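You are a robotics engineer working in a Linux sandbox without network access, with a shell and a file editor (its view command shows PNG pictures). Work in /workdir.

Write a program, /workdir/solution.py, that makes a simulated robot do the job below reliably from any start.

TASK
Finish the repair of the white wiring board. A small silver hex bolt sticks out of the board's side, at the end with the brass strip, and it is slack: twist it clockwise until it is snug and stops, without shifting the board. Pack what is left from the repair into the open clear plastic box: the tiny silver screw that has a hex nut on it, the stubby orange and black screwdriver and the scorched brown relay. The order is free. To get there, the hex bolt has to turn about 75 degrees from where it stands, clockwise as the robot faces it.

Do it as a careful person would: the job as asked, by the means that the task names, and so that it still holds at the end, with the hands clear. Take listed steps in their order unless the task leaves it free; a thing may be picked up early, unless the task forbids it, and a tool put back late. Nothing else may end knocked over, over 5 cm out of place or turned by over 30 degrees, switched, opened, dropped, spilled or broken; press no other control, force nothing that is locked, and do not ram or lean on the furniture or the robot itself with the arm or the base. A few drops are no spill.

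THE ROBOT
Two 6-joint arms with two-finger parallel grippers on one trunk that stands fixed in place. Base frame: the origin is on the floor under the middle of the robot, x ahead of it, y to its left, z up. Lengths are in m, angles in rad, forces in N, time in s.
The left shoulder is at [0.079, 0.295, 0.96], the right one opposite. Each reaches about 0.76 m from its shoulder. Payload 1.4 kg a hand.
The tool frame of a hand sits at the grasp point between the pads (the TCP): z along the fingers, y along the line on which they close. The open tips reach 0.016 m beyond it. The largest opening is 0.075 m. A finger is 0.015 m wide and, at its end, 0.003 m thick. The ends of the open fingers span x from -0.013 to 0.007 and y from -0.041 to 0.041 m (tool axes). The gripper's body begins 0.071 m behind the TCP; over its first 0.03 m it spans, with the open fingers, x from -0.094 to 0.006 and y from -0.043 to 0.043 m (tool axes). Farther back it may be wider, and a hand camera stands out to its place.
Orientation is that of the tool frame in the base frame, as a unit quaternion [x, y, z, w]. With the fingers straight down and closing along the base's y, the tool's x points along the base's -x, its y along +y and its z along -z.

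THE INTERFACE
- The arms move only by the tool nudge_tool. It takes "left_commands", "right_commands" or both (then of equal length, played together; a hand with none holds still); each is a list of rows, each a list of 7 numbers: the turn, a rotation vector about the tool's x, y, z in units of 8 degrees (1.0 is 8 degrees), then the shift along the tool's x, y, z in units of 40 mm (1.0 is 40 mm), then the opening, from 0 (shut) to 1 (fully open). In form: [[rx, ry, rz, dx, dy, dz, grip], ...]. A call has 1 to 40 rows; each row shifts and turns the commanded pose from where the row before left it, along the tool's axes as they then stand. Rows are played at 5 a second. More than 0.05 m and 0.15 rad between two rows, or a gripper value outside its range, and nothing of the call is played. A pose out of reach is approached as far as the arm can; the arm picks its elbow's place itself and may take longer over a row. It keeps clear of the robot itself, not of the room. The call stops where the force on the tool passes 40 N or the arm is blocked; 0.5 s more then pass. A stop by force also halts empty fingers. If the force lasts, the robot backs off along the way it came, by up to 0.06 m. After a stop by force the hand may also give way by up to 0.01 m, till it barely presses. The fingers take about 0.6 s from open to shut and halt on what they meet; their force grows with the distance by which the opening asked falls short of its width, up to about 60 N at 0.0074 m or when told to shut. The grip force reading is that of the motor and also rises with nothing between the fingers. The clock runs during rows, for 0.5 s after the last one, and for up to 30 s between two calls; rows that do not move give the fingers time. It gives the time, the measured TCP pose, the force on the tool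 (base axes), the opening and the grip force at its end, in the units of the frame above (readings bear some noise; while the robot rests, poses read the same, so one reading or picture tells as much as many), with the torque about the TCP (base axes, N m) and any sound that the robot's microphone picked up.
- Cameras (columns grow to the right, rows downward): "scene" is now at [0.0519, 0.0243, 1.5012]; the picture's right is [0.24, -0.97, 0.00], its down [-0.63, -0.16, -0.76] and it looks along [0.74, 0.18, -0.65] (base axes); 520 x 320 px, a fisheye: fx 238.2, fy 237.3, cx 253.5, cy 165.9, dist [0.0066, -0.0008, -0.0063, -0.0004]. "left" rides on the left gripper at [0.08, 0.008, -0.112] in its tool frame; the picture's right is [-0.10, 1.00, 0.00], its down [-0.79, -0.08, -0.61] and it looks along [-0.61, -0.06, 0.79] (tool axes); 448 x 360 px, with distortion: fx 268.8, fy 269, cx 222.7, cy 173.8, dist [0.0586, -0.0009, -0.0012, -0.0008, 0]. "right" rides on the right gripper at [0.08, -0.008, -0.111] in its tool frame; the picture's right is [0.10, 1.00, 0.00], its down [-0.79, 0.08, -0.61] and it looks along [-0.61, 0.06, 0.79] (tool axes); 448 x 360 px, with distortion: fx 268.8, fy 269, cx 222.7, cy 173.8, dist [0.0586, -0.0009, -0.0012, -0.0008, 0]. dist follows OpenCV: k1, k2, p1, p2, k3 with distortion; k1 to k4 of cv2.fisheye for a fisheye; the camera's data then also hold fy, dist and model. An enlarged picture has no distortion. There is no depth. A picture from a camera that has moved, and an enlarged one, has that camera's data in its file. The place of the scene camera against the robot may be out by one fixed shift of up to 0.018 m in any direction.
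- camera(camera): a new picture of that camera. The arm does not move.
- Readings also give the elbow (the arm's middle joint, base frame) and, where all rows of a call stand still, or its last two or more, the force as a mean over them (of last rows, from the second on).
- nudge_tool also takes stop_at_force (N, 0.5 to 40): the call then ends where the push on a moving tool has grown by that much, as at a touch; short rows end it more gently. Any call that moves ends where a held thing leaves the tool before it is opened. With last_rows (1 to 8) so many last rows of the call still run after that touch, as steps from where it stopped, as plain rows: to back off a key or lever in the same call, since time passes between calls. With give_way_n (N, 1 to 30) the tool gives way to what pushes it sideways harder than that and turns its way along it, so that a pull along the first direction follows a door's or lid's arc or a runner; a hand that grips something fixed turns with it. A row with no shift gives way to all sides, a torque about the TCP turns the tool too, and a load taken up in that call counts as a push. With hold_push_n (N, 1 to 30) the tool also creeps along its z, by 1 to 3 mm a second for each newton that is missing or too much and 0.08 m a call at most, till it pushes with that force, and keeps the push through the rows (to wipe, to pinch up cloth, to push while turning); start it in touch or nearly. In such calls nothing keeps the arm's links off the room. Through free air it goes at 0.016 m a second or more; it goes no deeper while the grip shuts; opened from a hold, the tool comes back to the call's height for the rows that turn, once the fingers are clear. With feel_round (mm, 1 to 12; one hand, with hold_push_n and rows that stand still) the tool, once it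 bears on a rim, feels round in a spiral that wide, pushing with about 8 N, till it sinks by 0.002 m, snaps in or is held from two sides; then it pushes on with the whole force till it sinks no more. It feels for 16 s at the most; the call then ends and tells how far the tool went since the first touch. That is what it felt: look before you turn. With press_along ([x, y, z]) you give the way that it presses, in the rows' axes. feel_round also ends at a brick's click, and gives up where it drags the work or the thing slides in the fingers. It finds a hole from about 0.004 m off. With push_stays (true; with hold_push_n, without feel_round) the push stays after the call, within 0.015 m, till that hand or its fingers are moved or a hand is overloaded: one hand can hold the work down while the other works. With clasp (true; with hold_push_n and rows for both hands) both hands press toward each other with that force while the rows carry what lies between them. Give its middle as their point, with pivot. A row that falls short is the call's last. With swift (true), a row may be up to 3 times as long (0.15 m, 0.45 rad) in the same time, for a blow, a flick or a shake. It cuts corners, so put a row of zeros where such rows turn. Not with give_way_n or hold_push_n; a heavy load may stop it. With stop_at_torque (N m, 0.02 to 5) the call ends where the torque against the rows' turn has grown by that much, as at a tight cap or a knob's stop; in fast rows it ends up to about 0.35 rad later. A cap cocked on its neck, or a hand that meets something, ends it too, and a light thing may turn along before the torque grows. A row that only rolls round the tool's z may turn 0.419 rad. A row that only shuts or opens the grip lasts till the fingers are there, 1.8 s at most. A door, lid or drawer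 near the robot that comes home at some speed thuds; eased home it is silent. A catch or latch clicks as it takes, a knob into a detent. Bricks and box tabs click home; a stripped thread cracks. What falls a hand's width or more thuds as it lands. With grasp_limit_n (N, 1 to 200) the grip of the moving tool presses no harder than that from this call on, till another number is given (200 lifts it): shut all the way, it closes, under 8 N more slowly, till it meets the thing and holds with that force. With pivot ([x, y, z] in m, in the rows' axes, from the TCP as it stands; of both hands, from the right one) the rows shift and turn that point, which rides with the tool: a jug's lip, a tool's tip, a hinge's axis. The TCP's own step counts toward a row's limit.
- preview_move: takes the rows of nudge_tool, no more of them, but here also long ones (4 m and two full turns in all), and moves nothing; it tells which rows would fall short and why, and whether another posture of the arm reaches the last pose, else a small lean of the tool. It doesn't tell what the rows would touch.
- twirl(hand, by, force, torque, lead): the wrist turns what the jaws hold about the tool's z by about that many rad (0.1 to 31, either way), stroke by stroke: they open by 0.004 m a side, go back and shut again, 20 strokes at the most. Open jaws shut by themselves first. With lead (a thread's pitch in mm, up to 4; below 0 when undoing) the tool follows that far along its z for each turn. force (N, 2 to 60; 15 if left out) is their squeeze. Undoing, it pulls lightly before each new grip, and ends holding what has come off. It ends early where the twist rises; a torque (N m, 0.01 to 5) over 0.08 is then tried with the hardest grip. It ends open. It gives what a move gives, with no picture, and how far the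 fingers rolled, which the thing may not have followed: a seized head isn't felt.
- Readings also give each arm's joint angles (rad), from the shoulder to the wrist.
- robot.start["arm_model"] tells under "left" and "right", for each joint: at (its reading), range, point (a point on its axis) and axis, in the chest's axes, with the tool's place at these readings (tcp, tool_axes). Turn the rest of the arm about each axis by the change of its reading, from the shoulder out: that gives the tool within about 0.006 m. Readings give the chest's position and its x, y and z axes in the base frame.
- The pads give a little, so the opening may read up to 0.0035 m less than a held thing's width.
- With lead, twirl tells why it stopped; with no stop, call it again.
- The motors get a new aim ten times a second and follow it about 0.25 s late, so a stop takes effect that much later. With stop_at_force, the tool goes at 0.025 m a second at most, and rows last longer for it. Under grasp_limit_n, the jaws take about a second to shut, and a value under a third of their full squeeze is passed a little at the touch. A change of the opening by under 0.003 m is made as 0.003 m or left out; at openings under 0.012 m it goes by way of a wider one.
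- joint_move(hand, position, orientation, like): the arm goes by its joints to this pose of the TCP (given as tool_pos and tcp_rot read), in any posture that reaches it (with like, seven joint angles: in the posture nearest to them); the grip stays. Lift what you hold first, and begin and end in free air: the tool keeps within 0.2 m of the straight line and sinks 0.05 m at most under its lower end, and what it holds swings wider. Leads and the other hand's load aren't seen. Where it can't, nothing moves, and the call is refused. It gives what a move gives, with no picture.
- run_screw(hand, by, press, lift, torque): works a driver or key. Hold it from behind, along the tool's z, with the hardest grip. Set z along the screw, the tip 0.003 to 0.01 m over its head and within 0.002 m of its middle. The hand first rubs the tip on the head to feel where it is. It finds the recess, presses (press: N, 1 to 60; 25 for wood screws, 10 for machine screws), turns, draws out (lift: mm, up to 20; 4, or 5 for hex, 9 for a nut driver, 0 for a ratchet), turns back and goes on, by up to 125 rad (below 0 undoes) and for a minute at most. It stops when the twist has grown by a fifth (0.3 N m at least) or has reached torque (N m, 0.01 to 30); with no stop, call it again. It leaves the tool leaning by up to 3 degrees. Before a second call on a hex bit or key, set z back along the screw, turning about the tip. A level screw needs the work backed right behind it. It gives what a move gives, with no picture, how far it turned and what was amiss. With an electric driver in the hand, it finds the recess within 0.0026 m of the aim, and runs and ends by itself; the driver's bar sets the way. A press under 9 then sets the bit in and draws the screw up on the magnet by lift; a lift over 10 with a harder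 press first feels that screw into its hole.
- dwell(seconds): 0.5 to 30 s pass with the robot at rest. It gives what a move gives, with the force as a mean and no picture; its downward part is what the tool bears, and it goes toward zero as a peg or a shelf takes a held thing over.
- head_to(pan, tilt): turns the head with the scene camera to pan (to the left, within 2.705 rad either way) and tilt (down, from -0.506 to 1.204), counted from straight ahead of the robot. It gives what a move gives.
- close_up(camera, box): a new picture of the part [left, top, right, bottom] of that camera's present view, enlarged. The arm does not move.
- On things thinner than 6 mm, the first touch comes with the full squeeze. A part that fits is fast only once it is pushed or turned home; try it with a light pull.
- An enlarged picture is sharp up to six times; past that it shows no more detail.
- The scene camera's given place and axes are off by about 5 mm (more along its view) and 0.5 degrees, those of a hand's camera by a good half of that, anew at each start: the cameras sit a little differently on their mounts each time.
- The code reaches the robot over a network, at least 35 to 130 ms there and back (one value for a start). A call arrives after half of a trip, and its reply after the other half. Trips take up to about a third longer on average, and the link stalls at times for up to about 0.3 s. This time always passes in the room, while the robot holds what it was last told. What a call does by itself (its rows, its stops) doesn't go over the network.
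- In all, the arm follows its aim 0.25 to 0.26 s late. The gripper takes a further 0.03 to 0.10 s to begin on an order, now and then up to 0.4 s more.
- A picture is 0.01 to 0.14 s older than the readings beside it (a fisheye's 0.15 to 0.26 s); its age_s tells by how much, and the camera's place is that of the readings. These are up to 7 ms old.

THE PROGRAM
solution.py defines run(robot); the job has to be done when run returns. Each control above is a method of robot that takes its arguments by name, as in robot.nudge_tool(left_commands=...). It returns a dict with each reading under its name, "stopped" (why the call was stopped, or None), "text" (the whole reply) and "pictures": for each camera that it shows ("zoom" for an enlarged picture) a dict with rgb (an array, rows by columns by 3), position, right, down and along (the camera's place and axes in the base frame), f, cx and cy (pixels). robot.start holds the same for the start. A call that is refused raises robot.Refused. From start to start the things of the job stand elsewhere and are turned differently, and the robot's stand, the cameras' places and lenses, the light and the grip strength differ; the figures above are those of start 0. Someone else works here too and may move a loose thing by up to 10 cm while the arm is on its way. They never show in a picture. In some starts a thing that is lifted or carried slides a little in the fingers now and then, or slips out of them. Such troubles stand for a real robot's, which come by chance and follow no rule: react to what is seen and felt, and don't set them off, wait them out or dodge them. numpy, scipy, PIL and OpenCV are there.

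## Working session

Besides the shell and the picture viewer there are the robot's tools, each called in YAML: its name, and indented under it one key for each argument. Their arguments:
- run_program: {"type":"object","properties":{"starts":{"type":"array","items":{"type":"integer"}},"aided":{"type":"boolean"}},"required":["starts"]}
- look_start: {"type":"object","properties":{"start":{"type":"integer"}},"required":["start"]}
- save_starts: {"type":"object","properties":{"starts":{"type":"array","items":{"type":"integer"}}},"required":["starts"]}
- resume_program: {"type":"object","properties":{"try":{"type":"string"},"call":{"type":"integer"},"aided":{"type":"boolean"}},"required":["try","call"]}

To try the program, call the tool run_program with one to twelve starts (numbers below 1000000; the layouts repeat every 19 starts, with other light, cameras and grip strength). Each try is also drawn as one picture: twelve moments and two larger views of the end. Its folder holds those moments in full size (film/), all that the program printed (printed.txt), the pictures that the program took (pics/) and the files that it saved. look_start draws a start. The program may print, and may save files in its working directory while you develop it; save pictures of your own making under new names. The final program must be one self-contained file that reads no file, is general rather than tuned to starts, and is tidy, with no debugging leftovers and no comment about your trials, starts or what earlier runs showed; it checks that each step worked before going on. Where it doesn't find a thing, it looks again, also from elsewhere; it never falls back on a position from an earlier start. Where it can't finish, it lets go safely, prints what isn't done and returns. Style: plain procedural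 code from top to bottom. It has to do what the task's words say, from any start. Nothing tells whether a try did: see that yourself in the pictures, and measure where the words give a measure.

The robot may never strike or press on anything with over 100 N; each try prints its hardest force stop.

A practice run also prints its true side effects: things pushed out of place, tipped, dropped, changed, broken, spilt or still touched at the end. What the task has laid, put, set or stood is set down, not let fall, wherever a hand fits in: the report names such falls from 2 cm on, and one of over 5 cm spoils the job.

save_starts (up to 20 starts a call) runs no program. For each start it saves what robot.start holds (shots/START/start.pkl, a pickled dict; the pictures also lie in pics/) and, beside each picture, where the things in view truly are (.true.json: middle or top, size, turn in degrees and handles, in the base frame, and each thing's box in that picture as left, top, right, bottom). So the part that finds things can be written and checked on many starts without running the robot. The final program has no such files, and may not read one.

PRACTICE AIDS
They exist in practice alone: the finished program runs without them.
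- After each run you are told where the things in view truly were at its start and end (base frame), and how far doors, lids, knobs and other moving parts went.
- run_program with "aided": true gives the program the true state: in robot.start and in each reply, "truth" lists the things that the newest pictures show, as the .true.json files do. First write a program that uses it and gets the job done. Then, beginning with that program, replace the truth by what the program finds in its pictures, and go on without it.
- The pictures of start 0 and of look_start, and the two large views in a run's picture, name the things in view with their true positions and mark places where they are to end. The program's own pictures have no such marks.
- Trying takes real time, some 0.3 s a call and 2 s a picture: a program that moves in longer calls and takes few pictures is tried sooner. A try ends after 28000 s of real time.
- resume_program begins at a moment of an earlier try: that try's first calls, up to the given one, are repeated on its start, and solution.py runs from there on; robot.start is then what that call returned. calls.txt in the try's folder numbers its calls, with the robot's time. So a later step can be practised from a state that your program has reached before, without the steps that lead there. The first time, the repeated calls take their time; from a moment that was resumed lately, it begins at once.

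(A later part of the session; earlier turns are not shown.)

```bash
cd /workdir && cat p1_base.py p2_plan.py p3_pic.py
```

```text
"""Tighten the hex bolt of the wiring board and pack the leftovers into the clear box."""
import cv2
import numpy as np
from scipy import ndimage, optimize
from scipy.spatial.transform import Rotation

UP = np.array([0.0, 0.0, 1.0])
DOWNWARD = np.diag([-1.0, 1.0, -1.0])
SIDE = {"left": 1, "right": -1}
FULL_OPENING = 0.075
TIP = 0.016

# The arm: link lengths, and the ranges of bearing, shoulder, elbow bend, wrist pitch, wrist yaw and roll.
UPPER_ARM, FOREARM, WRIST, WRIST_RADIUS = 0.264, 0.2522, 0.074, 0.042
WRIST_IN_TOOL = np.array([-0.0435, 0.0, -0.1665])
JOINT_LOW = np.array([-2.5, -1.53, -1.0, -1.535, -1.535, -2.059])
JOINT_HIGH = np.array([2.5, 2.059, 2.81, 1.535, 1.535, 2.059])

# By how much a joint's command has to lead it against friction and sag: backward, forward, and at the most.
LEAD_BACK = np.array([-0.002, -0.014, -0.003, -0.005, -0.003, -0.003])
LEAD_FORTH = np.array([0.001, 0.008, 0.003, 0.002, 0.003, 0.003])
LEAD_MOST = np.array([0.012, 0.035, 0.035, 0.025, 0.015, 0.015])


class Failed(Exception):
    """A step did not work out."""


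# ---------------------------------------------------------------- geometry

def turn(vector):
    return Rotation.from_rotvec(vector).as_matrix()


def turn_vector(matrix):
    return Rotation.from_matrix(matrix).as_rotvec()


def heading(yaw):
    return np.array([np.cos(yaw), np.sin(yaw), 0.0])


def wrapped(angle, period, low):
    return (angle - low) % period + low


def attitude(yaw, pitch, slope):
    """Tool axes with the fingers leaning toward yaw by pitch and the closing line sloping by slope."""
    angles = np.stack(np.broadcast_arrays(yaw, slope, -np.asarray(pitch)), -1)
    return Rotation.from_euler("ZXY", angles).as_matrix() @ DOWNWARD


def shoulder(hand):
    return np.array([0.06, 0.3 * SIDE[hand], 0.96])


def joints_of(hand, pos, axes):
    """Joint angles for tool poses, and how far the two long links have to span."""
    wrist = pos + axes @ WRIST_IN_TOOL - shoulder(hand)
    bearing = np.arctan2(wrist[..., 1], wrist[..., 0])
    local = turn(-bearing[..., None] * UP) @ axes
    pitch = np.arctan2(local[..., 0, 2], local[..., 2, 2]) % (2 * np.pi)
    out = np.hypot(wrist[..., 0], wrist[..., 1]) - 0.02 - WRIST * np.sin(pitch)
    rise = wrist[..., 2] - WRIST * np.cos(pitch)
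    span = np.hypot(out, rise)
    bend = np.arccos(np.clip((span ** 2 - UPPER_ARM ** 2 - FOREARM ** 2) / (2 * UPPER_ARM * FOREARM), -1, 1))
    lean = np.arctan2(out, rise) - np.arctan2(FOREARM * np.sin(bend), UPPER_ARM + FOREARM * np.cos(bend))
    yaw = -np.arcsin(np.clip(local[..., 1, 2], -1, 1))
    roll = np.arctan2(local[..., 1, 0], local[..., 1, 1])
    return np.stack([bearing, lean, bend + 0.24, pitch - lean - bend - 0.24, yaw, roll], -1), span


def poses_of(hand, joints):
    """Tool poses for rows of joint angles."""
    bearing, lean, elbow, wrist, yaw, roll = joints.T
    fore, pitch = lean + elbow - 0.24, lean + elbow + wrist
    out = 0.02 + UPPER_ARM * np.sin(lean) + FOREARM * np.sin(fore) + WRIST * np.sin(pitch)
    rise = UPPER_ARM * np.cos(lean) + FOREARM * np.cos(fore) + WRIST * np.cos(pitch)
    axes = turn(bearing[:, None] * UP) @ Rotation.from_euler("YXZ", np.c_[pitch, yaw, roll]).as_matrix()
    pos = shoulder(hand) + np.c_[out * np.cos(bearing), out * np.sin(bearing), rise] - axes @ WRIST_IN_TOOL
    return pos, axes


# ---------------------------------------------------------------- moving

def read_pose(job, hand):
    reply = job["reply"]
    return np.array(reply[hand + "_tool_pos"]), Rotation.from_quat(reply[hand + "_tcp_rot"]).as_matrix()


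def true_pose(job, hand):
    """The tool's pose in the frame of the table map, by the error that was last measured."""
    pos, axes = read_pose(job, hand)
    shift, twist = job["error"][hand]
    return pos + shift, axes @ twist


def as_read(job, hand, pos, axes):
    """What the arm has to read for the tool to be truly at this pose."""
    shift, twist = job["error"][hand]
    return pos - shift, axes @ twist.T


def steer(job, hand, poses, step, rest=0, **options):
    """Leads the hand's command through these poses, lets it rest for some rows, and keeps track of it."""
    pos, axes = job["command"][hand]
    grip = job["opening"][hand] / FULL_OPENING
    rows = []
    for goal, goal_axes in poses:
        twist = turn_vector(axes.T @ goal_axes)
        count = int(max(np.linalg.norm(goal - pos) / step, np.linalg.norm(twist) / (3 * step))) + 1
        for i in range(count):
            shift = (axes @ turn(twist * i / count)).T @ (goal - pos) / count
            rows.append([*(twist / count / np.radians(8)).tolist(), *(shift / 0.04).tolist(), grip])
        pos, axes = goal, goal_axes
    rows += [[0, 0, 0, 0, 0, 0, grip]] * rest
    job["command"][hand] = pos, axes
    for first in range(0, len(rows), 40):
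        job["reply"] = reply = job["robot"].nudge_tool(**{hand + "_commands": rows[first:first + 40]}, **options)
        if reply["stopped"] or any("out of reach" in key for key in reply):
            job["command"][hand] = read_pose(job, hand)
        if reply["stopped"] or any("out of reach" in key for key in reply) and rows[first + 40:]:
            raise Failed("the %s hand was stopped: %s" % (hand, reply["stopped"] or "out of reach"))


def move(job, hand, pos, axes, within=0.003, tries=3, step=0.02):
    """Goes straight to a true pose, with each joint's command leading it by what its friction takes."""
    goal, goal_axes = as_read(job, hand, pos, axes)
    wanted = joints_of(hand, goal, goal_axes)[0]
    for _ in range(tries):
        now = joints_of(hand, *read_pose(job, hand))[0]
        lead = np.clip(joints_of(hand, *job["command"][hand])[0] - now, -LEAD_MOST, LEAD_MOST)
        lead = np.where(wanted - now > 0.004, np.maximum(lead, LEAD_FORTH), lead)
        lead = np.where(wanted - now < -0.004, np.minimum(lead, LEAD_BACK), lead)
        steer(job, hand, zip(*poses_of(hand, (wanted + lead)[None])), step, rest=3)
        at, at_axes = read_pose(job, hand)
        note_move(job, hand, goal, wanted, now, lead)
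        if np.linalg.norm(at - goal) < within and np.linalg.norm(turn_vector(at_axes.T @ goal_axes)) < 0.04:
            break


def set_opening(job, hand, width, **options):
    """Opens or shuts the fingers; gives the opening that they reach."""
    job["opening"][hand] = float(np.clip(width, 0, FULL_OPENING))
    steer(job, hand, [], 0, rest=2, **options)
    return job["reply"][hand + "_grip_width"]
# ---------------------------------------------------------------- keeping clear

# A finger's outline: height along the tool's z, the x of its sloping edge, and its thickness.
FINGER = [(0.016, -0.004, 0.003), (0.006, -0.014, 0.0045), (-0.004, -0.023, 0.006), (-0.014, -0.033, 0.0075),
          (-0.024, -0.043, 0.012), (-0.033, -0.052, 0.015), (-0.042, -0.065, 0.017), (-0.055, -0.09, 0.021),
          (-0.07, -0.094, 0.021)]
PLATE = (np.array([0.0, 0.0, 0.825]), 0.0, np.array([0.16, 0.42, 0.025]))
BOX_HALF, BOX_HEIGHT, BOX_CORNER = np.array([0.081, 0.045]), 0.061, 0.024
BOX_FLOOR_HALF, BOX_LIP, BOX_BOTTOM = np.array([0.069, 0.033]), 0.005, 0.003
TABLE, CLUTTER_HEIGHT = 0.705, 0.06
NO_LOAD = np.zeros((0, 3))
MAP_CORNER, MAP_CELL, MAP_SHAPE = np.array([0.05, -0.65]), 0.001, (1050, 1500)


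def finger_points(opening):
    return np.array([[x, side * (opening / 2 + thick), z] for z, back, thick in FINGER
                     for x in (0.006, back / 2, back) for side in (-1, 1)])


def body_points(hand):
    """Points on the gripper's body, the camera and its boom."""
    body = [[x, y, z] for x in (-0.094, -0.044, 0.006) for y in (-0.043, 0.0, 0.043) for z in (-0.075, -0.1)]
    camera = [[0.088 + x, 0.009 * SIDE[hand] + y, -0.122 + z] for y in (-0.015, 0.015)
              for x, z in ((-0.019, 0), (0.019, 0), (0, -0.019), (0, 0.019))]
    boom = [[x, 0.005 * SIDE[hand], -0.113] for x in (0.015, 0.035, 0.055)]
    motor = [[-0.0435 + x, y, -0.17] for x, y in ((-0.035, 0), (0.035, 0), (0, -0.035), (0, 0.035))]
    return np.array(body + camera + boom + motor)


def placed(points, pos, axes):
    return pos[..., None, :] + points @ np.swapaxes(axes, -1, -2)


def outside(*gaps):
    """Signed distance from a solid, given the signed gaps along its square axes."""
    return np.sqrt(sum(np.maximum(gap, 0) ** 2 for gap in gaps)) + np.minimum(np.maximum.reduce(gaps), 0)


def block_distance(points, block):
    centre, yaw, half = block
    x, y, z = (points[..., i] - centre[i] for i in range(3))
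    along, across = x * np.cos(yaw) + y * np.sin(yaw), y * np.cos(yaw) - x * np.sin(yaw)
    return outside(np.abs(along) - half[0], np.abs(across) - half[1], np.abs(z) - half[2])


def board_blocks(job):
    """The table, the board, its brass strip and its fittings, as seen from the bolt's head."""
    head, yaw = job["board"]
    spans = [((0.02, 1.0), (-0.45, 1.2), (-0.06, -0.009)), ((0.0175, 0.42), (-0.23, 0.02), (-0.009, 0.009)),
             ((0.032, 0.048), (-0.23, 0.012), (0, 0.023)), ((0.055, 0.42), (-0.23, -0.01), (0, 0.04)),
             ((0.055, 0.42), (-0.22, -0.038), (0, 0.076)), ((0.16, 0.38), (0, 0.06), (0, 0.035))]
    return [(head + turn(yaw * UP) @ np.mean(span, 1), yaw, np.diff(span)[:, 0] / 2) for span in spans]


def bolt_block(job):
    head, yaw = job["board"]
    return head + 0.008 * heading(yaw), yaw, np.array([0.01, 0.006, 0.006])


def box_block(job):
    centre, yaw = job["box"]
    return centre + UP * BOX_HEIGHT / 2, yaw, np.append(BOX_HALF, BOX_HEIGHT / 2)


def blocks_of(thing):
    """A block round each part of a thing."""
    spans = [(points.min(0), points.max(0)) for points, _ in thing["shape"]]
    return [(laid((low + high)[None] / 2, thing["place"][None])[0, 0], thing["place"][2], (high - low) / 2)
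            for low, high in spans]


def known_blocks(job, but=None):
    things = [block for name, thing in job["things"].items() if name != but for block in blocks_of(thing)]
    return board_blocks(job) + [bolt_block(job), box_block(job)] + things if "box" in job else []


def map_cells(points):
    cells = np.clip(np.round((points[..., :2] - MAP_CORNER) / MAP_CELL).astype(int), 0, np.array(MAP_SHAPE) - 1)
    return cells[..., 0], cells[..., 1]


def room_distance(job, hand, points, blocks):
    """Distance of points from the blocks, the robot's own plate and the other things on the table."""
    low, high = points.reshape(-1, 3).min(0), points.reshape(-1, 3).max(0)
    gaps = [block_distance(points, block) for block in blocks
            if np.linalg.norm(block[0] - np.clip(block[0], low, high)) < np.linalg.norm(block[2]) + 0.05]
    gaps.append(block_distance(points - job["error"][hand][0], PLATE))
    beside = job["clutter"][map_cells(points)]
    gaps.append(outside(beside, points[..., 2] - TABLE - CLUTTER_HEIGHT - np.clip(-beside, 0, CLUTTER_HEIGHT)))
    return np.minimum.reduce(gaps).min(-1)


def pit_distance(job, points):
    """Distance of points from the walls of the box, for points that belong inside or above it."""
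    centre, yaw = job["box"]
    local = (points - centre) @ turn(yaw * UP)
    rise = np.clip(local[..., 2:] / BOX_HEIGHT, 0, 1)
    gaps = np.abs(local[..., :2]) - BOX_FLOOR_HALF - rise * (BOX_HALF - BOX_LIP - BOX_FLOOR_HALF) + 0.015
    return outside(0.015 - outside(gaps[..., 0], gaps[..., 1]), local[..., 2] - BOX_HEIGHT)


def shortfall(value, wanted):
    """Zero where the value is as large as wanted, one where it is zero, and growing fast beyond."""
    return np.maximum(1 - value / wanted, 0) ** 2


def arm_cost(job, hand, pos, axes):
    """Grows as true poses come near the ends of the arm's reach and joints, or bring the wrist to the plate."""
    pos, axes = as_read(job, hand, pos, axes)
    joints, span = joints_of(hand, pos, axes)
    slack, room = UPPER_ARM + FOREARM - span, np.minimum(joints - JOINT_LOW, JOINT_HIGH - joints).min(-1)
    wrist = block_distance(pos + axes @ WRIST_IN_TOOL, PLATE) - WRIST_RADIUS
    return (0.5 * shortfall(slack, 0.03) + 4 * shortfall(slack, 0.004) + 4 * shortfall(room, 0.15)
            + 4 * shortfall(wrist, 0.015))


def search(cost, low, high, rng, count=2500, rounds=7):
    """Finds a low value of cost(rows of parameters) by sampling ever closer round the best ones."""
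    low, high = np.array(low, float), np.array(high, float)
    pool = rng.uniform(low, high, (count, len(low)))
    values = cost(pool)
    for i in range(rounds):
        best = np.argsort(values)[:max(24 >> i, 3)]
        spread = (high - low) * 0.12 * 0.68 ** i
        fresh = np.clip(rng.normal(pool[rng.choice(best, count // 6)], spread), low, high)
        pool, values = np.r_[pool[best], fresh], np.r_[values[best], cost(fresh)]
    return pool[values.argmin()], values.min()


def evolve(cost, bounds, rng):
    """Finds a low value of cost(rows of parameters) where there are many parameters."""
    found = optimize.differential_evolution(lambda columns: cost(columns.T), bounds, strategy="randtobest1bin",
                                            maxiter=110, popsize=11, tol=0.003, recombination=0.85, seed=rng,
                                            polish=False, updating="deferred", vectorized=True)
    return found.x, found.fun


def plan_way(job, hand, pos, axes):
    """Read poses of a bowed way in joint space to a true pose, clear of everything known."""
    first, last = joints_of(hand, *read_pose(job, hand))[0], joints_of(hand, *as_read(job, hand, pos, axes))[0]
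    points = np.r_[finger_points(job["opening"][hand]), body_points(hand), job["load"][hand]]
    blocks = known_blocks(job)
    shift, twist = job["error"][hand]
    waves = np.arange(1, 8)

    def way(bows, count):
        phase = np.linspace(0, np.pi, count)[:, None]
        shapes = np.sin(phase) * np.sin(waves * phase) / waves ** 1.5
        return first + (0.5 - 0.5 * np.cos(phase)) * (last - first) + shapes @ bows.reshape(-1, 6), shapes

    def judge(joints):
        at, at_axes = poses_of(hand, joints)
        gap = room_distance(job, hand, placed(points, at + shift, at_axes @ twist), blocks)
        return gap, arm_cost(job, hand, at + shift, at_axes @ twist)

    def cost(bows):
        joints, shapes = way(bows, 44)
        gap, strain = judge((joints + 0.003 * np.eye(7, 6, -1)[:, None]).reshape(-1, 6))
        parts = (shortfall(gap, 0.035) + 4 * shortfall(gap, 0.013) + strain).reshape(7, -1)
        total = 1 + parts[0].sum() + bows @ bows
        return np.log(total), ((shapes.T @ (parts[1:] - parts[0]).T).ravel() / 0.003 + 2 * bows) / total

    for attempt in range(25):
        bows = job["rng"].normal(0, min(0.15 * attempt, 0.6), 6 * len(waves))
        bows = optimize.minimize(cost, bows, jac=True, method="L-BFGS-B", options={"maxfun": 120, "ftol": 3e-4}).x
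        joints = way(bows, 400)[0]
        gap, strain = judge(joints)
        if gap.min() > min(gap[0], gap[-1], 0.012) - 0.003 and strain.max() < max(strain[0], strain[-1]) + 2:
            note('way', attempt, gap.min() * 1000, strain.max(), np.abs(np.diff(joints, axis=0)).sum(0))
            return poses_of(hand, joints)
    raise Failed("no clear way for the %s hand" % hand)


def travel(job, hand, pos, axes, step=0.03):
    """Takes the hand to a true pose round whatever is in the way."""
    at, at_axes = plan_way(job, hand, pos, axes)
    length = np.maximum(np.linalg.norm(np.diff(at, axis=0), axis=1),
                        np.linalg.norm(turn_vector(at_axes[1:] @ at_axes[:-1].swapaxes(1, 2)), axis=1) / 3)
    ease = np.minimum(np.cumsum(length), np.cumsum(length[::-1])[::-1])
    count = np.cumsum(length / np.minimum(0.008 + 0.3 * ease, 0.8 * step))
    marks = np.r_[np.nonzero(np.diff(np.floor(count)))[0] + 1, -1]
    steer(job, hand, zip(at[marks], at_axes[marks]), step, rest=2)


# ---------------------------------------------------------------- pictures

# The outline of a finger's straight edge near its tip, as thickness and height.
FINGER_OUTLINE = np.array([[0.0, 0.002], [0.0, 0.0153], [0.0026, 0.016], [0.0075, -0.0105], [0.0135, -0.024]])


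def view_of(picture):
    return {"rgb": picture["rgb"].astype(np.float32), "pos": np.array(picture["position"]), "f": picture["f"],
            "axes": np.c_[picture["right"], picture["down"], picture["along"]],
            "centre": np.array([picture["cx"], picture["cy"]])}


def posed(view, pos, axes):
    """The view of a hand's camera with the tool at this pose."""
    return {**view, "pos": pos + axes @ view["pos"], "axes": axes @ view["axes"]}


def project(view, points):
    local = (points - view["pos"]) @ view["axes"]
    return local[..., :2] / np.maximum(local[..., 2:], 0.001) * view["f"] + view["centre"]


def rays(view, pixels):
    return np.insert((pixels - view["centre"]) / view["f"], 2, 1.0, -1) @ view["axes"].T


def on_level(view, pixels, height):
    """Where the rays of these pixels meet a level plane."""
    way = rays(view, pixels)
    return view["pos"] + way * (height - view["pos"][2]) / np.minimum(way[..., 2:], -0.01)


def sample(image, pixels):
    flat = pixels.reshape(-1, pixels.shape[-2], 2).astype(np.float32)
    return cv2.remap(image, flat, None, cv2.INTER_LINEAR).reshape(pixels.shape[:-1] + image.shape[2:])


def blur(image, sigma):
    return cv2.GaussianBlur(image.astype(np.float32), (0, 0), sigma)


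def disc(size):
    return cv2.getStructuringElement(cv2.MORPH_ELLIPSE, (size, size))


def grow(mask, size):
    return cv2.dilate(mask.astype(np.uint8), disc(size)) > 0


def along_outline(corners, count):
    """Points along each side of a plane outline, and the unit vectors across it."""
    sides = np.diff(corners, axis=0)
    points = corners[:-1, None] + sides[:, None] * np.linspace(0.1, 0.9, count)[:, None]
    across = sides[:, ::-1] * [1, -1] / np.linalg.norm(sides, axis=1, keepdims=True)
    return points.reshape(-1, 2), np.repeat(across, count, 0)


def contrast(view, image, points, across):
    """How much a picture changes across each of these points."""
    change = sample(image, project(view, points + across)) - sample(image, project(view, points - across))
    return np.linalg.norm(change, axis=-1)


def take(job, camera, middle, width):
    """An enlarged picture round a pixel of the camera's present view."""
    size, span = ((520, 320), (width, width)) if camera == "scene" else ((448, 360), (width, 0.8 * width))
    corner = np.clip(np.array(middle) - np.array(span) / 2, 0, np.array(size) - span)
    box = np.round(np.r_[corner, corner + span]).astype(int).tolist()
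    return view_of(job["robot"].close_up(camera=camera, box=box)["pictures"]["zoom"])


def look(job, hand, point=None, width=448):
    """A picture from a hand's camera, aimed at a point, and placed where the hand is believed to be."""
    eye = posed(job["eye"][hand], *true_pose(job, hand))
    middle = eye["centre"] if point is None else project(eye, point)
    return {**take(job, hand, middle, width), "pos": eye["pos"], "axes": eye["axes"]}


def fit_mount(views, openings, rng):
    """How far a camera sits off its given place, from the finger tips in its pictures; and how sure that is."""
    flat, across = along_outline(FINGER_OUTLINE, 7)

    def cost(shifts, reach):
        total = 0
        for view, opening in zip(views, openings):
            image = blur(np.log(view["rgb"] + 20), 1500 * reach)
            for side in (-1, 1):
                points = np.c_[np.full(len(flat), 0.006), side * (flat[:, 0] + opening / 2), flat[:, 1]]
                step = np.c_[np.zeros(len(flat)), side * across[:, 0], across[:, 1]] * reach
                total += np.tanh(contrast(view, image, points - shifts[:, None], step) / 0.6).mean(1)
        return -total / (2 * len(views))

    rough = search(lambda shifts: cost(shifts, 0.0009), [-0.016] * 3, [0.016] * 3, rng, 12000)[0]
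    shift, value = search(lambda shifts: cost(shifts, 0.0004), rough - 0.002, rough + 0.002, rng)
    return shift, -value


def park(job, hand):
    """Takes the hand to the robot's side, out of the scene camera's way."""
    yaw = 2.0 * SIDE[hand]
    travel(job, hand, shoulder(hand) + 0.33 * heading(yaw) + 0.03 * UP, attitude(yaw, 0.0, 0.0), step=0.045)


def set_up_hand(job, hand):
    """Measures where a hand's camera sits against its finger tips, with the light room behind them."""
    start = job["robot"].start
    pos, axes = read_pose({"reply": start}, hand)
    eye = posed(view_of(start["pictures"][hand]), -axes.T @ pos, axes.T)
    for bearing in (0.2, 0.9, 1.6):
        yaw = bearing * SIDE[hand]
        travel(job, hand, shoulder(hand) + 0.38 * heading(yaw) + 0.1 * UP, attitude(yaw, 1.05, 0.0), step=0.045)
        views, openings = [], []
        for width in (0.07, 0.03):
            openings.append(set_opening(job, hand, width))
            views.append({**take(job, hand, (226, 150), 200), "pos": eye["pos"], "axes": eye["axes"]})
        shift, sureness = fit_mount(views, openings, job["rng"])
        note('mount', hand, shift * 1000, sureness)
        if sureness > 0.6:
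            job["eye"][hand] = {**eye, "pos": eye["pos"] + shift}
            return
    raise Failed("the %s camera does not show its finger tips" % hand)
```

```bash
cd /workdir && cat p4_bolt_see.py p5_see.py
```

```text
# ---------------------------------------------------------------- seeing the bolt

HEAD_WIDTH, HEAD_FACE, HEAD_CHAMFER, HEAD_THICKNESS = 0.01, 0.0087, 0.0006, 0.004
BOARD_SIDE, BOARD_LEFT, BOARD_THICKNESS = 0.0175, 0.02, 0.018
SIXTH = np.pi / 3


def clockwise(yaw, angles):
    """Unit vectors square to the bolt: level and to the left at angle zero, then round clockwise."""
    angles = np.asarray(angles)[..., None]
    return np.cos(angles) * heading(yaw + np.pi / 2) + np.sin(angles) * UP


def find_hexagon(view, guess, yaw, reach, rng):
    """The middle of the bolt's head near a guess, the angle of its flats, and how clearly all six of them show."""
    way = (guess - view["pos"]) / np.linalg.norm(guess - view["pos"])
    frame = np.array([clockwise(yaw, 0), clockwise(yaw, np.pi / 2), way])
    sides = np.repeat(np.arange(6) * SIXTH, 4)
    slant = np.tile([-0.45, -0.15, 0.15, 0.45], 6)[:, None]
    light = np.log(view["rgb"] + 20)
    tints = blur(light[..., 1:2] - light[..., ::2], 2.0)
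    image = np.dstack([blur(light.mean(2), 1.0), 2 * tints])

    def ring(rows, width, sunk=0.0):
        middle = (guess + rows[:, :3] @ frame + heading(yaw) * (sunk - HEAD_THICKNESS / 2))[:, None]
        outline = clockwise(yaw, rows[:, 3:] + sides) + slant * clockwise(yaw, rows[:, 3:] + sides + np.pi / 2)
        return sample(image, project(view, middle + outline * width / 2))

    def unlike(first, second, scale=0.25):
        return np.tanh(np.linalg.norm(first - second, axis=-1) / scale)

    def evenness(rows):
        core, inner, outer = (ring(rows, width) for width in (0.4 * HEAD_FACE, 0.8 * HEAD_FACE, 1.2 * HEAD_WIDTH))
        colour = core.mean(1, keepdims=True)
        greener = np.tanh((colour - outer)[..., 2] / 0.2)
        return (unlike(core, colour) + unlike(inner, colour) - unlike(outer, colour) - 0.3 * greener).mean(1)

    def edges(rows, gap):
        return np.array([unlike(ring(rows, width - gap, sunk), ring(rows, width + gap, sunk), 0.1 + 300 * gap)
                         for width, sunk in ((HEAD_FACE, 0.0), (HEAD_WIDTH, HEAD_CHAMFER))])

    def blurredness(rows, gap):
        inner = ring(rows, HEAD_FACE - 0.0005 - gap)
        return unlike(inner, inner.mean(1, keepdims=True)).mean(1) - edges(rows, gap).mean((0, 2))

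    span = np.array([reach, reach, 0.012 + reach / 2, SIXTH])
    best = search(evenness, -span, span, rng, int(3000 + 2e7 * reach ** 2))[0]
    for gap, span in ((0.0005, [0.0015, 0.0015, 0.025, SIXTH / 2]), (0.00015, [0.0004, 0.0004, 0.007, 0.1])):
        best = search(lambda rows: blurredness(rows, gap), best - span, best + span, rng, 4000)[0]
    inner = ring(best[None], 0.85 * HEAD_FACE)
    flats = np.sort(edges(best[None], 0.0005).max(0).reshape(6, -1).mean(1))
    return guess + best[:3] @ frame, best[3], flats[:3].mean() - unlike(inner, inner.mean(1)).mean()


def board_slope(view, head, yaw, rng):
    """The angle at which the board's lower edge shows beside the bolt."""
    image = blur(np.log(view["rgb"].mean(2) + 20), 1.2)
    lengths = np.linspace(-0.04, 0.012, 40)[:, None]

    def cost(rows):
        down = clockwise(yaw, rows[:, :1] - np.pi / 2)
        points = head + BOARD_SIDE * heading(yaw) + rows[:, 1:, None] * down + lengths * clockwise(yaw, rows[:, :1])
        above, below = (sample(image, project(view, points + down * gap)) for gap in (-0.0004, 0.0004))
        return -np.tanh(np.where(above * below > 0, above - below, 0)).mean(1)

    return search(cost, [-0.2, 0.004], [0.2, 0.014], rng)[0][0]
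# ---------------------------------------------------------------- the table and the board

BOARD_SIZE = np.array([0.4, 0.25])


def level_view(eye, corner, shape, height=TABLE):
    """A camera that looks straight down from the eye and shows a level plane cell by cell, x down and y across."""
    return {"pos": eye, "axes": np.array([[0.0, 1, 0], [1, 0, 0], [0, 0, -1]]), "f": (eye[2] - height) / MAP_CELL,
            "centre": (eye[:2] - corner)[::-1] / MAP_CELL, "rgb": np.zeros((*shape, 3), np.float32),
            "seen": np.zeros(shape, bool)}


def warp(image, view, onto):
    """An image of one view as another from the same place would show it."""
    def matrix(v):
        return np.array([[v["f"], 0, v["centre"][0]], [0, v["f"], v["centre"][1]], [0, 0, 1]]) @ v["axes"].T
    return cv2.warpPerspective(image.astype(np.float32), matrix(onto) @ np.linalg.inv(matrix(view)),
                               onto["seen"].shape[::-1])


def evened(top):
    """The view with the light evened out, so that the dark table top is a grey of brightness one all over."""
    rgb, seen = top["rgb"][::6, ::6], top["seen"][::6, ::6]
    grey, light = rgb.mean(2), np.log(rgb + 0.5)
    dull = seen & (np.ptp(rgb, axis=2) < 0.35 * grey + 4) & (grey > 6)
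    usual = np.median(light[dull & (grey < 1.6 * np.percentile(grey[dull], 35))], axis=0)
    level = np.zeros_like(light)
    for _ in range(4):
        weight = (dull & (np.abs((light - usual - level).mean(2)) < 0.4))[..., None].repeat(3, 2)
        level = blur(weight * (light - usual), 9) / (blur(weight, 9) + 0.01)
    return {**top, "rgb": top["rgb"] / cv2.resize(np.exp(usual + level), top["seen"].shape[::-1])}


def stitch(views):
    """One view from above out of several from the same place, with the table at a brightness of one."""
    top = level_view(views[0]["pos"], MAP_CORNER, MAP_SHAPE)
    for view in views:
        rgb, seen = warp(view["rgb"], view, top), warp(np.ones(view["rgb"].shape[:2]), view, top) > 0.999
        both = seen & top["seen"] & (np.abs(rgb.mean(2) - 70) < 55)
        gain = np.median(top["rgb"][both].sum(1) / rgb[both].sum(1)) if both.sum() > 300 else 1.0
        top["rgb"][seen & ~top["seen"]] = gain * rgb[seen & ~top["seen"]]
        top["seen"] |= seen
    return evened(top)


def hues(rgb):
    """How warm each pixel is, and where between red (0) and yellow (1)."""
    red, green, blue = np.moveaxis(blur(rgb, 0.8), -1, 0)
    return (red - blue) / (red + blue + 0.3), (green - blue) / np.maximum(red - blue, 0.05)


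def laid(points, places):
    """Points of a thing for rows of places (x, y, yaw) on the table."""
    return placed(points, np.insert(places[:, :2], 2, TABLE, 1), turn(places[:, 2:3] * UP))


def find_board(top, rng):
    """The board's place (its bolt's x and y, its yaw), and how far off the camera's height is by its size."""
    near, left = BOARD_SIDE, BOARD_LEFT
    far, right = near + BOARD_SIZE[0], left - BOARD_SIZE[1]
    flat, across = along_outline(np.array([[near, left], [near, right], [far, right], [far, left], [near, left]]), 25)
    edge, outward = np.insert(flat, 2, BOARD_THICKNESS, 1), np.insert(across, 2, 0.0, 1)
    brass = np.linspace([0.04, 0.0, 0.03], [0.04, -0.21, 0.03], 10)
    rail = np.linspace([0.09, -0.045, 0.04], [0.26, -0.045, 0.04], 8)
    light = np.log(top["rgb"] + 0.3)
    warmth, hue = hues(top["rgb"])
    pale = (light[..., 2] > 1.0) & (warmth < 0.03)
    yellow = (warmth > 0.15) & (hue > 0.5) & grow(pale, 21)
    parts = [(blur(pale, 5), (edge - 0.009 * outward)[::2]), (blur(yellow, 5), brass),
             (blur(top["seen"] & (light[..., 2] < 0.7), 5), np.r_[(edge + 0.018 * outward)[25::3], rail])]

    def rough(places):
        return -sum(sample(image, project(top, laid(points, places))).mean(1) for image, points in parts)

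    place, value = min((search(rough, [0.2, -0.5, yaw - 0.4], [0.8, 0.4, yaw + 0.4], rng, 9000)
                        for yaw in np.linspace(-1.2, 1.2, 5)), key=lambda found: found[1])
    note('board', -value)
    if value > -1.6:
        raise Failed("the wiring board is not in the picture")
    facing = ((top["pos"] - laid(edge, place[None])[0]) * (outward @ turn(place[2] * UP).T)).sum(1) > 0
    edge, outward = np.r_[edge, edge[facing] * [1, 1, 0]], np.r_[outward, outward[facing]]
    image = blur(light[..., 2] + 1.5 * (light[..., 2] - light[..., 0]), 1.0)

    def fine(rows):
        inner, outer = (sample(image, project(top, laid(edge + gap * outward, rows) - rows[:, 3:, None] * UP))
                        for gap in (-0.001, 0.001))
        return -np.tanh(inner - outer).mean(1)

    span = np.array([0.012, 0.012, 0.03, 0.035])
    best = min((search(fine, np.append(place, 0) - span, np.append(place, 0) + span, rng, 6000, 10) for _ in range(3)),
               key=lambda found: found[1])[0]
    return best[:3], best[3]


def standing_out(top):
    """Where something other than the bare table shows, and where the gaps between its slats do."""
    light = np.log(blur(top["rgb"].mean(2), 0.7) + 0.15)
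    ground = cv2.medianBlur(np.clip(60 * light + 120, 0, 255).astype(np.uint8), 15) / 60 - 2
    tint = np.ptp(cv2.medianBlur(top["rgb"], 5), axis=2) / np.exp(light)
    things = cv2.morphologyEx(((light > 0.95) | ((tint > 0.45) & (light > -0.3))).astype(np.uint8), cv2.MORPH_OPEN,
                              disc(7)) > 0
    return things, (np.abs(light - ground) > 0.3) & ~grow(things | ~top["seen"], 13)


# ---------------------------------------------------------------- where a hand truly is

def hidden(job, hand, view):
    """The part of a hand camera's picture that shows the gripper, what it holds, or the robot's plate."""
    pos, axes = true_pose(job, hand)
    fingers = finger_points(job["reply"][hand + "_grip_width"] + 0.0)
    inner = fingers * [1, 0, 1] + np.sign(fingers) * [0, 1, 0] * job["reply"][hand + "_grip_width"] / 2
    solids = [np.r_[fingers, inner][np.r_[fingers, inner][:, 1] * side > 0] for side in (-1, 1)]
    solids += [np.array([[x, y, z] for x in (-0.1, 0.006) for y in (-0.075, 0.075) for z in (-0.058, -0.12)]),
               job["load"][hand]]
    mask = np.zeros(view["rgb"].shape[:2], np.uint8)
    for solid in filter(len, solids):
        cv2.fillConvexPoly(mask, cv2.convexHull(project(view, placed(solid, pos, axes)).astype(np.int32)), 1)
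    return grow(mask, 13)


def from_above(job, hand, view, height=TABLE):
    """A hand camera's picture turned to look straight down, without the parts that don't show the table."""
    reach = min(2.6 * (view["pos"][2] - height), 0.42)
    top = level_view(view["pos"], view["pos"][:2] - reach, (int(2 * reach / MAP_CELL),) * 2, height)
    cells = spots_of(top, height) - view["pos"]
    top["seen"] = ((warp(~hidden(job, hand, view), view, top) > 0.999) & (cells @ view["axes"][:, 2] > 0.02)
                   & (np.linalg.norm(cells[..., :2], axis=-1) < reach))
    top["seen"] &= ~behind_plate(job, hand, view["pos"], cells + view["pos"])
    top["rgb"] = warp(view["rgb"], view, top)
    return evened(top)


def behind_plate(job, hand, eye, points):
    """Whether the robot's plate lies between an eye and points below it."""
    centre, _, half = PLATE
    shift = job["error"][hand][0]
    covered = False
    for level in (centre[2] + half[2], centre[2] - half[2]):
        part = (eye[..., 2:] - level - shift[2]) / (eye - points)[..., 2:]
        crossing = (eye + part * (points - eye) - shift)[..., :2]
        covered = covered | ((np.abs(crossing) < half[:2] + 0.012).all(-1) & (part[..., 0] > 0))
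    return covered


def locate(job, hand, view, doubt):
    """Sets the hand's error so that the table's gaps in its picture lie on those of the map; gives the view."""
    top = from_above(job, hand, view)
    spots = spots_of(top)[standing_out(top)[1]][::3]
    spots = spots[job["bare"][map_cells(spots)]]
    if len(spots) < 100:
        return None
    spots = job["rng"].choice(spots, 500)
    hub = spots.mean(0)
    (pos, axes), (read, read_axes) = true_pose(job, hand), read_pose(job, hand)

    def moved(changes, point):
        return hub + changes[:, :3] + turn(changes[:, 3:]) @ (point - hub)

    def cost(changes, lines, count):
        eye, way = moved(changes, view["pos"])[:, None], (spots[:count] - view["pos"]) @ turn(-changes[:, 3:])
        cells = ((eye + way * (TABLE - eye[..., 2:]) / way[..., 2:])[..., :2] - MAP_CORNER) / MAP_CELL
        jump = (((moved(changes, pos) - pos) / doubt) ** 2).sum(1)
        twist = turn_vector(turn(changes[:, 3:]) @ axes @ read_axes.T)
        return 0.01 * (jump + (twist ** 2).sum(1) / 0.07 ** 2) - sample(lines, cells[..., ::-1]).mean(1)

    span = np.r_[np.full(3, 2 * doubt + 0.005), 0.14, 0.14, 0.12]
    found = []
    for _ in range(3):
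        best = search(lambda changes: cost(changes, job["lines"][0], 150), -span, span, job["rng"], 7000)[0]
        near = np.array([0.006, 0.006, 0.005, 0.03, 0.03, 0.02])
        found.append(search(lambda changes: cost(changes, job["lines"][1], 500), best - near, best + near,
                            job["rng"], 1800, 12))
    best, value = min(found, key=lambda one: one[1])
    note('locate', np.array([-v for _, v in found]) * 100, (moved(best[None], pos)[0] - read) * 1000,
         np.degrees(turn_vector(turn(best[3:]) @ axes @ read_axes.T)))
    if value > -0.3:
        return None
    job["error"][hand] = moved(best[None], pos)[0] - read, read_axes.T @ turn(best[3:]) @ axes
    return {**view, "pos": moved(best[None], view["pos"])[0], "axes": turn(best[3:]) @ view["axes"]}
```

```bash
cd /workdir && cat p5b_things.py
```

```text
# ---------------------------------------------------------------- finding the things

def lathed(height, *profile):
    """Points on a round body that lies along x, from its radii at places along it."""
    angles = np.linspace(0, 2 * np.pi, 14, endpoint=False)
    return np.array([[x, radius * np.cos(a), height + radius * np.sin(a)] for x, radius in profile for a in angles])


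def cuboid(xs, ys, zs):
    return np.array([[x, y, z] for x in xs for y in ys for z in zs])


def relay_shape(width, height):
    return [(cuboid((-0.0175, 0, 0.0175), (-width / 2, 0, width / 2), (0, height)), (0, 1, 0, 0)),
            (cuboid((0.0175, 0.0245), (0.003 - width / 2, width / 2 - 0.003), (0.003, height - 0.003)),
             (0, -0.3, 0.85, 0))]


def screw_shape(tilt):
    """The shank, the washer, and the nut with the head, leaning from upright by the tilt."""
    profiles = [((-0.008, 0.0015), (0, 0.0015)), ((-0.0004, 0.005), (0.0004, 0.005)),
                ((0, 0.0037), (0.003, 0.0037), (0.0058, 0.002))]
    parts = [lathed(0.0, *profile) @ turn([0, np.pi / 2 - tilt, 0]) for profile in profiles]
    return [(part - UP * np.vstack(parts)[:, 2].min(), (light, 0, 0, 0)) for part, light in zip(parts, (1.3, 0.6, 1))]


# Each way that a thing can rest, as convex parts with how orange (the screw: light), brown, shiny and grey they look.
SHAPES = {
    "screwdriver": [[(lathed(0.0165, (-0.022, 0.011), (-0.0195, 0.0155), (-0.014, 0.017)), (1, 0, 0, 0)),
                     (lathed(0.0165, (-0.014, 0.017), (-0.003, 0.0175), (0.018, 0.0125)), (-0.3, -0.1, 0, 0.3)),
                     (lathed(0.0165, (0.018, 0.0125), (0.025, 0.0145), (0.03, 0.012)), (1, 0, 0, 0)),
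                     (lathed(0.0165, (0.03, 0.003), (0.054, 0.003)), (0, 0, 1.5, 0)),
                     (lathed(0.0165, (0.054, 0.003), (0.073, 0.001)), (0, 0, 0, 0))]],
    "relay": [relay_shape(0.028, 0.022), relay_shape(0.022, 0.028),
              [(cuboid((-0.014, 0, 0.014), (-0.011, 0.011), (0, 0.038)), (0, 1, 0, 0))]],
    "screw": [screw_shape(tilt) for tilt in (0.0, 1.1, 1.97)]}
UPRIGHT_SCREW, SCREW_MIDDLE = SHAPES["screw"][0], 0.008


def points_of(shape):
    return np.vstack([points for points, _ in shape])


def from_head(top):
    return top["pos"][2] > TABLE + 0.5


def thin_light(rgb, size):
    """By how much, in the logarithm, things narrower than the size are lighter than their surroundings."""
    return cv2.morphologyEx(np.log(blur(rgb[..., 2], 0.6) + 0.4), cv2.MORPH_TOPHAT, disc(size))


def looks_of(top):
    """How orange, brown, shiny and grey each cell looks, from -1 to 1; zero where it is not seen."""
    warmth, hue = hues(top["rgb"])
    light = np.log(top["rgb"][..., :2].sum(2) + 0.1)
    glare = np.clip((np.log(top["rgb"][..., 2] + 0.1) - 0.1) / 0.5, 0, 1)
    warm = np.minimum((warmth - 0.2 + 0.15 * glare) / 0.08, (0.3 - np.abs(hue - 0.34)) / 0.06)
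    shiny = np.minimum(cv2.dilate(thin_light(top["rgb"], 13), disc(3)) / 0.2 - 1, (0.15 - warmth) / 0.08)
    brown = np.maximum(np.minimum(warm, (1.7 - light) / 0.2), glare * (warmth < 0.25) - 1)
    orange = np.maximum(np.minimum(warm, (light - 0.8) / 0.3), glare - 1)
    looks = np.dstack([orange, brown, shiny, (0.17 - np.abs(warmth)) / 0.08])
    return (np.clip(looks, -1, 1) * top["seen"][..., None]).astype(np.float32)


def paint(canvas, outlines, shape, order):
    """Draws a thing's parts from far to near, inside a margin that must not look like it."""
    margin = -0.4 * np.max([look for _, look in shape], 0) * [1, 1, 0, 0]
    hulls = [cv2.convexHull(outline) for outline in outlines]
    cv2.polylines(canvas, hulls, True, margin.tolist(), 7, shift=4)
    for i in order:
        cv2.fillConvexPoly(canvas, hulls[i], shape[i][1], shift=4)


def fit_shape(top, looks, shape, guess, span, rng, count):
    """The place near a guess where a thing's painted likeness fits the picture best, and how well."""
    corners = project(top, laid(points_of(shape), guess + span * cuboid((-1, 1), (-1, 1), np.linspace(-1, 1, 9))))
    low, high = corners.min((0, 1)).astype(int) - 6, corners.max((0, 1)).astype(int) + 6
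    patch = cv2.warpAffine(looks, np.c_[np.eye(2), -low], tuple((high - low).tolist()))
    middles = np.array([points.mean(0) for points, _ in shape])

    def cost(places):
        outlines = [((project(top, laid(points, places)) - low) * 16).astype(np.int32) for points, _ in shape]
        orders = np.argsort(-np.linalg.norm(laid(middles, places) - top["pos"], axis=-1))
        values = []
        for order, *parts in zip(orders, *outlines):
            canvas = np.zeros_like(patch)
            paint(canvas, parts, shape, order)
            values.append(-np.vdot(canvas, patch) / cv2.norm(canvas, cv2.NORM_L1))
        return np.array(values)

    place, value = search(cost, guess - span, guess + span, rng, count, 9)
    return place, -value


def find_solid(top, name, area, rng):
    """The screwdriver or the relay among the warm patches of an area that are not part of something blue."""
    looks, shapes = looks_of(top), SHAPES[name]
    blue = ~grow(hues(top["rgb"])[0] > -0.28, 9)
    patches = (blur(looks[..., int(name == "relay")], 1.5) > 0.3) & area & (ndimage.distance_transform_edt(~blue) > 40)
    _, _, stats, middles = cv2.connectedComponentsWithStats(patches.astype(np.uint8))
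    spots = on_level(top, middles[1:][stats[1:, 4] > (250 if name == "relay" else 100)], TABLE + 0.018)
    anchors = [points[:, 0].mean() for points, look in shapes[0] if max(look[:2]) > 0]
    rough = [fit_shape(top, looks, shapes[0], spot * [1, 1, 0] - anchor * heading(yaw) + yaw * UP,
                       np.array([0.009, 0.009, 0.45]), rng, 48)
             for spot in spots for anchor in anchors for yaw in np.arange(8) * np.pi / 4]
    rough = [place for place, likeness in sorted(rough, key=lambda fit: -fit[1]) if likeness > 0.25]
    guesses = rough[:3] if name == "screwdriver" else [place + k * np.pi / 2 * UP for place in rough[:1] for k in range(4)]
    found = [(shape, *fit_shape(top, looks, shape, guess, np.array([0.008, 0.008, 0.3]), rng, 300))
             for shape in shapes for guess in guesses]
    shape, place, likeness = max(found, key=lambda one: one[2] + 0.04 * (one[0] is shapes[0]), default=(None, None, 0))
    note(name, np.array([f[2] for f in found]) * 100)
    return {"shape": shape, "place": place, "likeness": likeness} if likeness > 0.42 else None


def lumps(rgb, radius):
    """By how much, in the logarithm, things that reach no farther than the radius are lighter than their ground."""
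    light = np.log(blur(rgb.min(2), radius / 22) + 0.3)
    ground = np.full_like(light, -9)
    for angle in np.arange(24) * np.pi / 24:
        end = np.round(radius * heading(angle)[:2]).astype(int)
        line = cv2.line(np.zeros((2 * radius + 1,) * 2, np.uint8), (radius - end).tolist(), (radius + end).tolist(), 1)
        ground = np.maximum(ground, cv2.morphologyEx(cv2.dilate(light, disc(3)), cv2.MORPH_OPEN, line))
    return np.clip(light - ground, 0, 1)


def find_lumps(top, area):
    """The places of up to three small light things that lie alone on the dark table, the clearest first."""
    lump = blur(lumps(top["rgb"], 10) * top["seen"], 2.5)
    even = cv2.medianBlur(np.clip(50 * np.log(top["rgb"].mean(2) + 0.3) + 100, 0, 255).astype(np.uint8), 7) / 50 - 2
    ground = cv2.dilate(even * top["seen"], cv2.circle(np.zeros((33, 33), np.uint8), (16, 16), 13, 1, 5))
    others = cv2.dilate(lump, cv2.circle(np.zeros((51, 51), np.uint8), (25, 25), 19, 1, 10))
    score = lump - others - np.maximum(ground - (0.55 if from_head(top) else 0.9), 0)
    inside = ndimage.distance_transform_edt(np.pad(top["seen"], 1))[1:-1, 1:-1] > 7
    peaks = np.argwhere((lump == cv2.dilate(lump, disc(21))) & (score > 0.13) & area & inside)
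    peaks = peaks[np.argsort(-score[tuple(peaks.T)])[:3]]
    note('lumps', score[tuple(peaks.T)] * 100)
    return on_level(top, peaks[:, ::-1], TABLE + SCREW_MIDDLE) * [1, 1, 0]


def fit_screw(job, guess, reach, shapes):
    """How the screw rests within reach of a guessed place, by an enlarged picture from the left hand."""
    point, eye = np.append(guess[:2], TABLE + SCREW_MIDDLE), posed(job["eye"]["left"], *true_pose(job, "left"))
    view = look(job, "left", point, int(np.clip(43 / np.linalg.norm(point - eye["pos"]), 80, 448)))
    view["seen"] = ~hidden(job, "left", view)
    view = without_others(job, view, "screw")
    lump = cv2.morphologyEx(lumps(view["rgb"] / (np.median(view["rgb"]) + 1), 30), cv2.MORPH_CLOSE, disc(5))
    looks = (np.clip(lump / 0.08 - 1, -1, 1) * view["seen"])[..., None] * np.float32([1, 0, 0, 0])
    spots = spots_of(view, point[2])
    score = (blur(looks[..., 0], 9) + 1) * (np.linalg.norm(spots - point, axis=-1) < reach) * ~grow(~view["seen"], 21)
    guess = np.append(spots.reshape(-1, 3)[score.argmax(), :2], guess[2])
    found = [(shape, *fit_shape(view, looks, shape, guess, np.array([0.004, 0.004, 3.4 * (shape is not UPRIGHT_SCREW)]),
                                job["rng"], 500)) for shape in shapes]
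    shape, place, likeness = max(found, key=lambda one: one[2] + 0.01 * (one[0] is UPRIGHT_SCREW))
    note_screw(job, view, shape, place, [one[2] for one in found])
    return {"shape": shape, "place": place, "likeness": likeness}


def rim_points(margin):
    """Points round the rim of the box, moved outward by the margin."""
    angles = (np.arange(24) + 0.5) * np.pi / 12
    outward = np.c_[np.cos(angles), np.sin(angles)]
    corners = np.sign(outward) * (BOX_HALF - BOX_CORNER) + outward * (BOX_CORNER + margin)
    ring = np.r_[corners, corners[:1]]
    length = np.r_[0, np.cumsum(np.linalg.norm(np.diff(ring, axis=0), axis=1))]
    flat = np.array([np.interp(np.linspace(0, length[-1], 70, endpoint=False), length, values) for values in ring.T])
    return np.insert(flat.T, 2, BOX_HEIGHT, 1)


def fit_rim(top, guesses, span, rng):
    """The place near one of the guesses where a thin light rim shows best with the table behind it, and how well."""
    light = np.log(blur(top["rgb"].mean(2), 0.7) + 0.3)
    layers = np.dstack([light, colourless(top)]).astype(np.float32)
    rings = [rim_points(margin) for margin in (-0.01, -0.004, -0.0015, 0.0025)]
    haziest = 0.8 if from_head(top) else 2.0

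    def cost(places, guess):
        inner, first, second, outer = (sample(layers, project(top, laid(ring, places))) for ring in rings)
        ridge = np.maximum(first, second)[..., 0] - np.maximum(inner, outer)[..., 0]
        edge, shown = second[..., 0] - outer[..., 0], second[..., 1] * outer[..., 1]
        fit = ((np.tanh(ridge / 0.12) + np.tanh(edge / 0.3)) * shown).mean(1) / 2
        haze = np.percentile(np.where(inner[..., 1] > 0.5, inner[..., 0], 0.5), 35, axis=1)
        return np.abs(haze - np.clip(haze, 0.2, haziest)) + 0.015 * (((places - guess) / span) ** 2).sum(1) - fit

    place, value = min((search(lambda places: cost(places, guess), guess - span, guess + span, rng, 700)
                        for guess in guesses), key=lambda one: one[1], default=(None, 0.0))
    return place, -value


def colourless(top):
    rgb = blur(top["rgb"], 1.0)
    return ~grow(~top["seen"] | (np.ptp(rgb, axis=2) > 0.35 * rgb.mean(2) + 0.1), 5)


def find_box(top, area, rng):
    """The place of the clear box in an area of a view from above, and how well its rim fits there."""
    rim = blur(np.tanh(thin_light(top["rgb"], 11) / 0.15) * colourless(top), 2.0)[::3, ::3]
    level, yaws, scores = TABLE + BOX_HEIGHT, np.arange(0, np.pi, 0.07), []
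    scale = top["f"] / (top["pos"][2] - level) / 3
    for yaw in yaws:
        pattern = np.zeros((81, 81), np.float32)
        for margin, weight in ((-0.012, -0.5), (-0.002, 1.0), (0.007, -0.7)):
            cells = np.round(40 + scale * rim_points(margin) @ turn(-yaw * UP)).astype(int)
            pattern[cells[:, 0], cells[:, 1]] = weight
        scores.append(np.where(area[::3, ::3], cv2.filter2D(rim, -1, pattern), -99))
    best = np.max(scores, 0)
    peaks = np.argwhere((best == cv2.dilate(best, disc(11))) & (best > -99))
    peaks = peaks[np.argsort(-best[tuple(peaks.T)])[:12]]
    guesses = np.c_[on_level(top, 3.0 * peaks[:, ::-1], level)[:, :2], yaws[np.argmax(scores, 0)[tuple(peaks.T)]]]
    return fit_rim(top, guesses, np.array([0.007, 0.007, 0.08]), rng)


# ---------------------------------------------------------------- the survey

HEAD_AIMS = [(0.3, 0.98), (0.1, 0.9), (0.55, 1.05)]
THINGS_RANGE = 0.42


def spots_of(top, height=TABLE):
    """Where each cell of a view from above lies on a level plane."""
    return on_level(top, np.moveaxis(np.indices(top["seen"].shape)[::-1], 0, -1), height)


def covered(top, solids):
    """The cells of a view that convex solids hide."""
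    mask = np.zeros(top["seen"].shape, np.uint8)
    for solid in solids:
        cv2.fillConvexPoly(mask, cv2.convexHull(project(top, solid).astype(np.int32)), 1)
    return mask > 0


def corners_of(block):
    centre, yaw, half = block
    return centre + (half * cuboid((-1, 1), (-1, 1), (-1, 1))) @ turn(-yaw * UP)


def work_area(job, spots):
    """The part of the table beside the board that the left hand can get at."""
    head, yaw = job["board"]
    local = (spots - head) @ turn(yaw * UP)
    beside = (local[..., :2].min(-1) > 0.03) & (local[..., 0] < 0.56)
    return beside & (np.linalg.norm((spots - shoulder("left"))[..., :2], axis=-1) < 0.78)


def without_others(job, view, name):
    """A view without the parts that the other things hide; for the screw, also those that the board and the box do."""
    blocks = [block for other, thing in job["things"].items() if other != name for block in blocks_of(thing)]
    if name == "screw":
        blocks += board_blocks(job)[1:] + [box_block(job)]
    return {**view, "seen": view["seen"] & ~covered(view, map(corners_of, blocks))}


def find_thing(job, top, name):
    """One of the three things near the box, in a view from above."""
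    top, spots = without_others(job, top, name), spots_of(top)
    area = work_area(job, spots) & (np.linalg.norm(spots - job["box"][0], axis=-1) < THINGS_RANGE)
    if name != "screw":
        return find_solid(top, name, area, job["rng"])
    for place in find_lumps(top, area):
        if from_head(top):
            return {"shape": UPRIGHT_SCREW, "place": place, "likeness": 0.0}
        thing = fit_screw(job, place, 0.008, SHAPES[name])
        if thing["likeness"] > 0.35:
            return thing
    return None


def map_table(job):
    """The table from above with the board's and the box's places, turning the head elsewhere if need be."""
    for pan, tilt in sorted(HEAD_AIMS, key=lambda aim: aim != job["head"]):
        if job["head"] != (pan, tilt):
            job["robot"].head_to(pan=pan, tilt=tilt)
            job["head"] = pan, tilt
        views = [take(job, "scene", (x, y), 100) for y in (110, 200) for x in (130, 220, 310, 400)]
        try:
            if "eye lift" not in job:
                job["eye lift"] = find_board(stitch(views), job["rng"])[1]
            top = stitch([{**view, "pos": view["pos"] + job["eye lift"] * UP} for view in views])
            place = find_board(top, job["rng"])[0]
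        except Failed:
            continue
        job["board"] = np.append(place[:2], TABLE + BOARD_THICKNESS / 2), place[2]
        place, likeness = find_box(top, work_area(job, spots_of(top)), job["rng"])
        note('survey', job["eye lift"] * 1000, np.r_[job["board"][0][:2] * 1000, np.degrees(job["board"][1])], 'box', place * [1000, 1000, 57.3], likeness)
        if likeness > 0.4:
            yaw = wrapped(place[2], np.pi, job["box"][1] - np.pi / 2) if "box" in job else place[2]
            job["box"] = np.append(place[:2], TABLE), yaw
            return top
    raise Failed("the head's camera does not show both the wiring board and the clear box")


def chart(job):
    """Marks on the map what else stands on the table, where its slats show, and what the head cannot see."""
    top = job["map"]
    spots = spots_of(top)
    job["shaded"] = behind_plate(job, "left", top["pos"], spots) | ~top["seen"]
    known = covered(top, map(corners_of, known_blocks(job)[1:]))
    table = block_distance(spots - 0.02 * UP, board_blocks(job)[0]) < -0.01
    things, lines = standing_out(top)
    things &= table & ~grow(known, 21) & ~grow(job["shaded"], 31)
    job["clutter"] = MAP_CELL * (ndimage.distance_transform_edt(~things) - ndimage.distance_transform_edt(things))
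    job["bare"] = table & ~grow(known | job["shaded"] | things, 9)
    job["lines"] = [blur(lines & job["bare"], 4.5) * 3.2, blur(lines & job["bare"], 1.3) * 1.25]


def survey(job):
    """Finds the board, the box, the things and all else that is on the table."""
    job["map"], job["things"] = map_table(job), {}
    for name in SHAPES:
        thing = None if job["held"] and job["held"]["name"] == name else find_thing(job, job["map"], name)
        if thing:
            job["things"][name] = thing
    note('things', *[x for n, t in job["things"].items() for x in (n, t["place"] * [1000, 1000, 57.3], t["likeness"])])
    note_survey(job, job["map"])
    chart(job)
```

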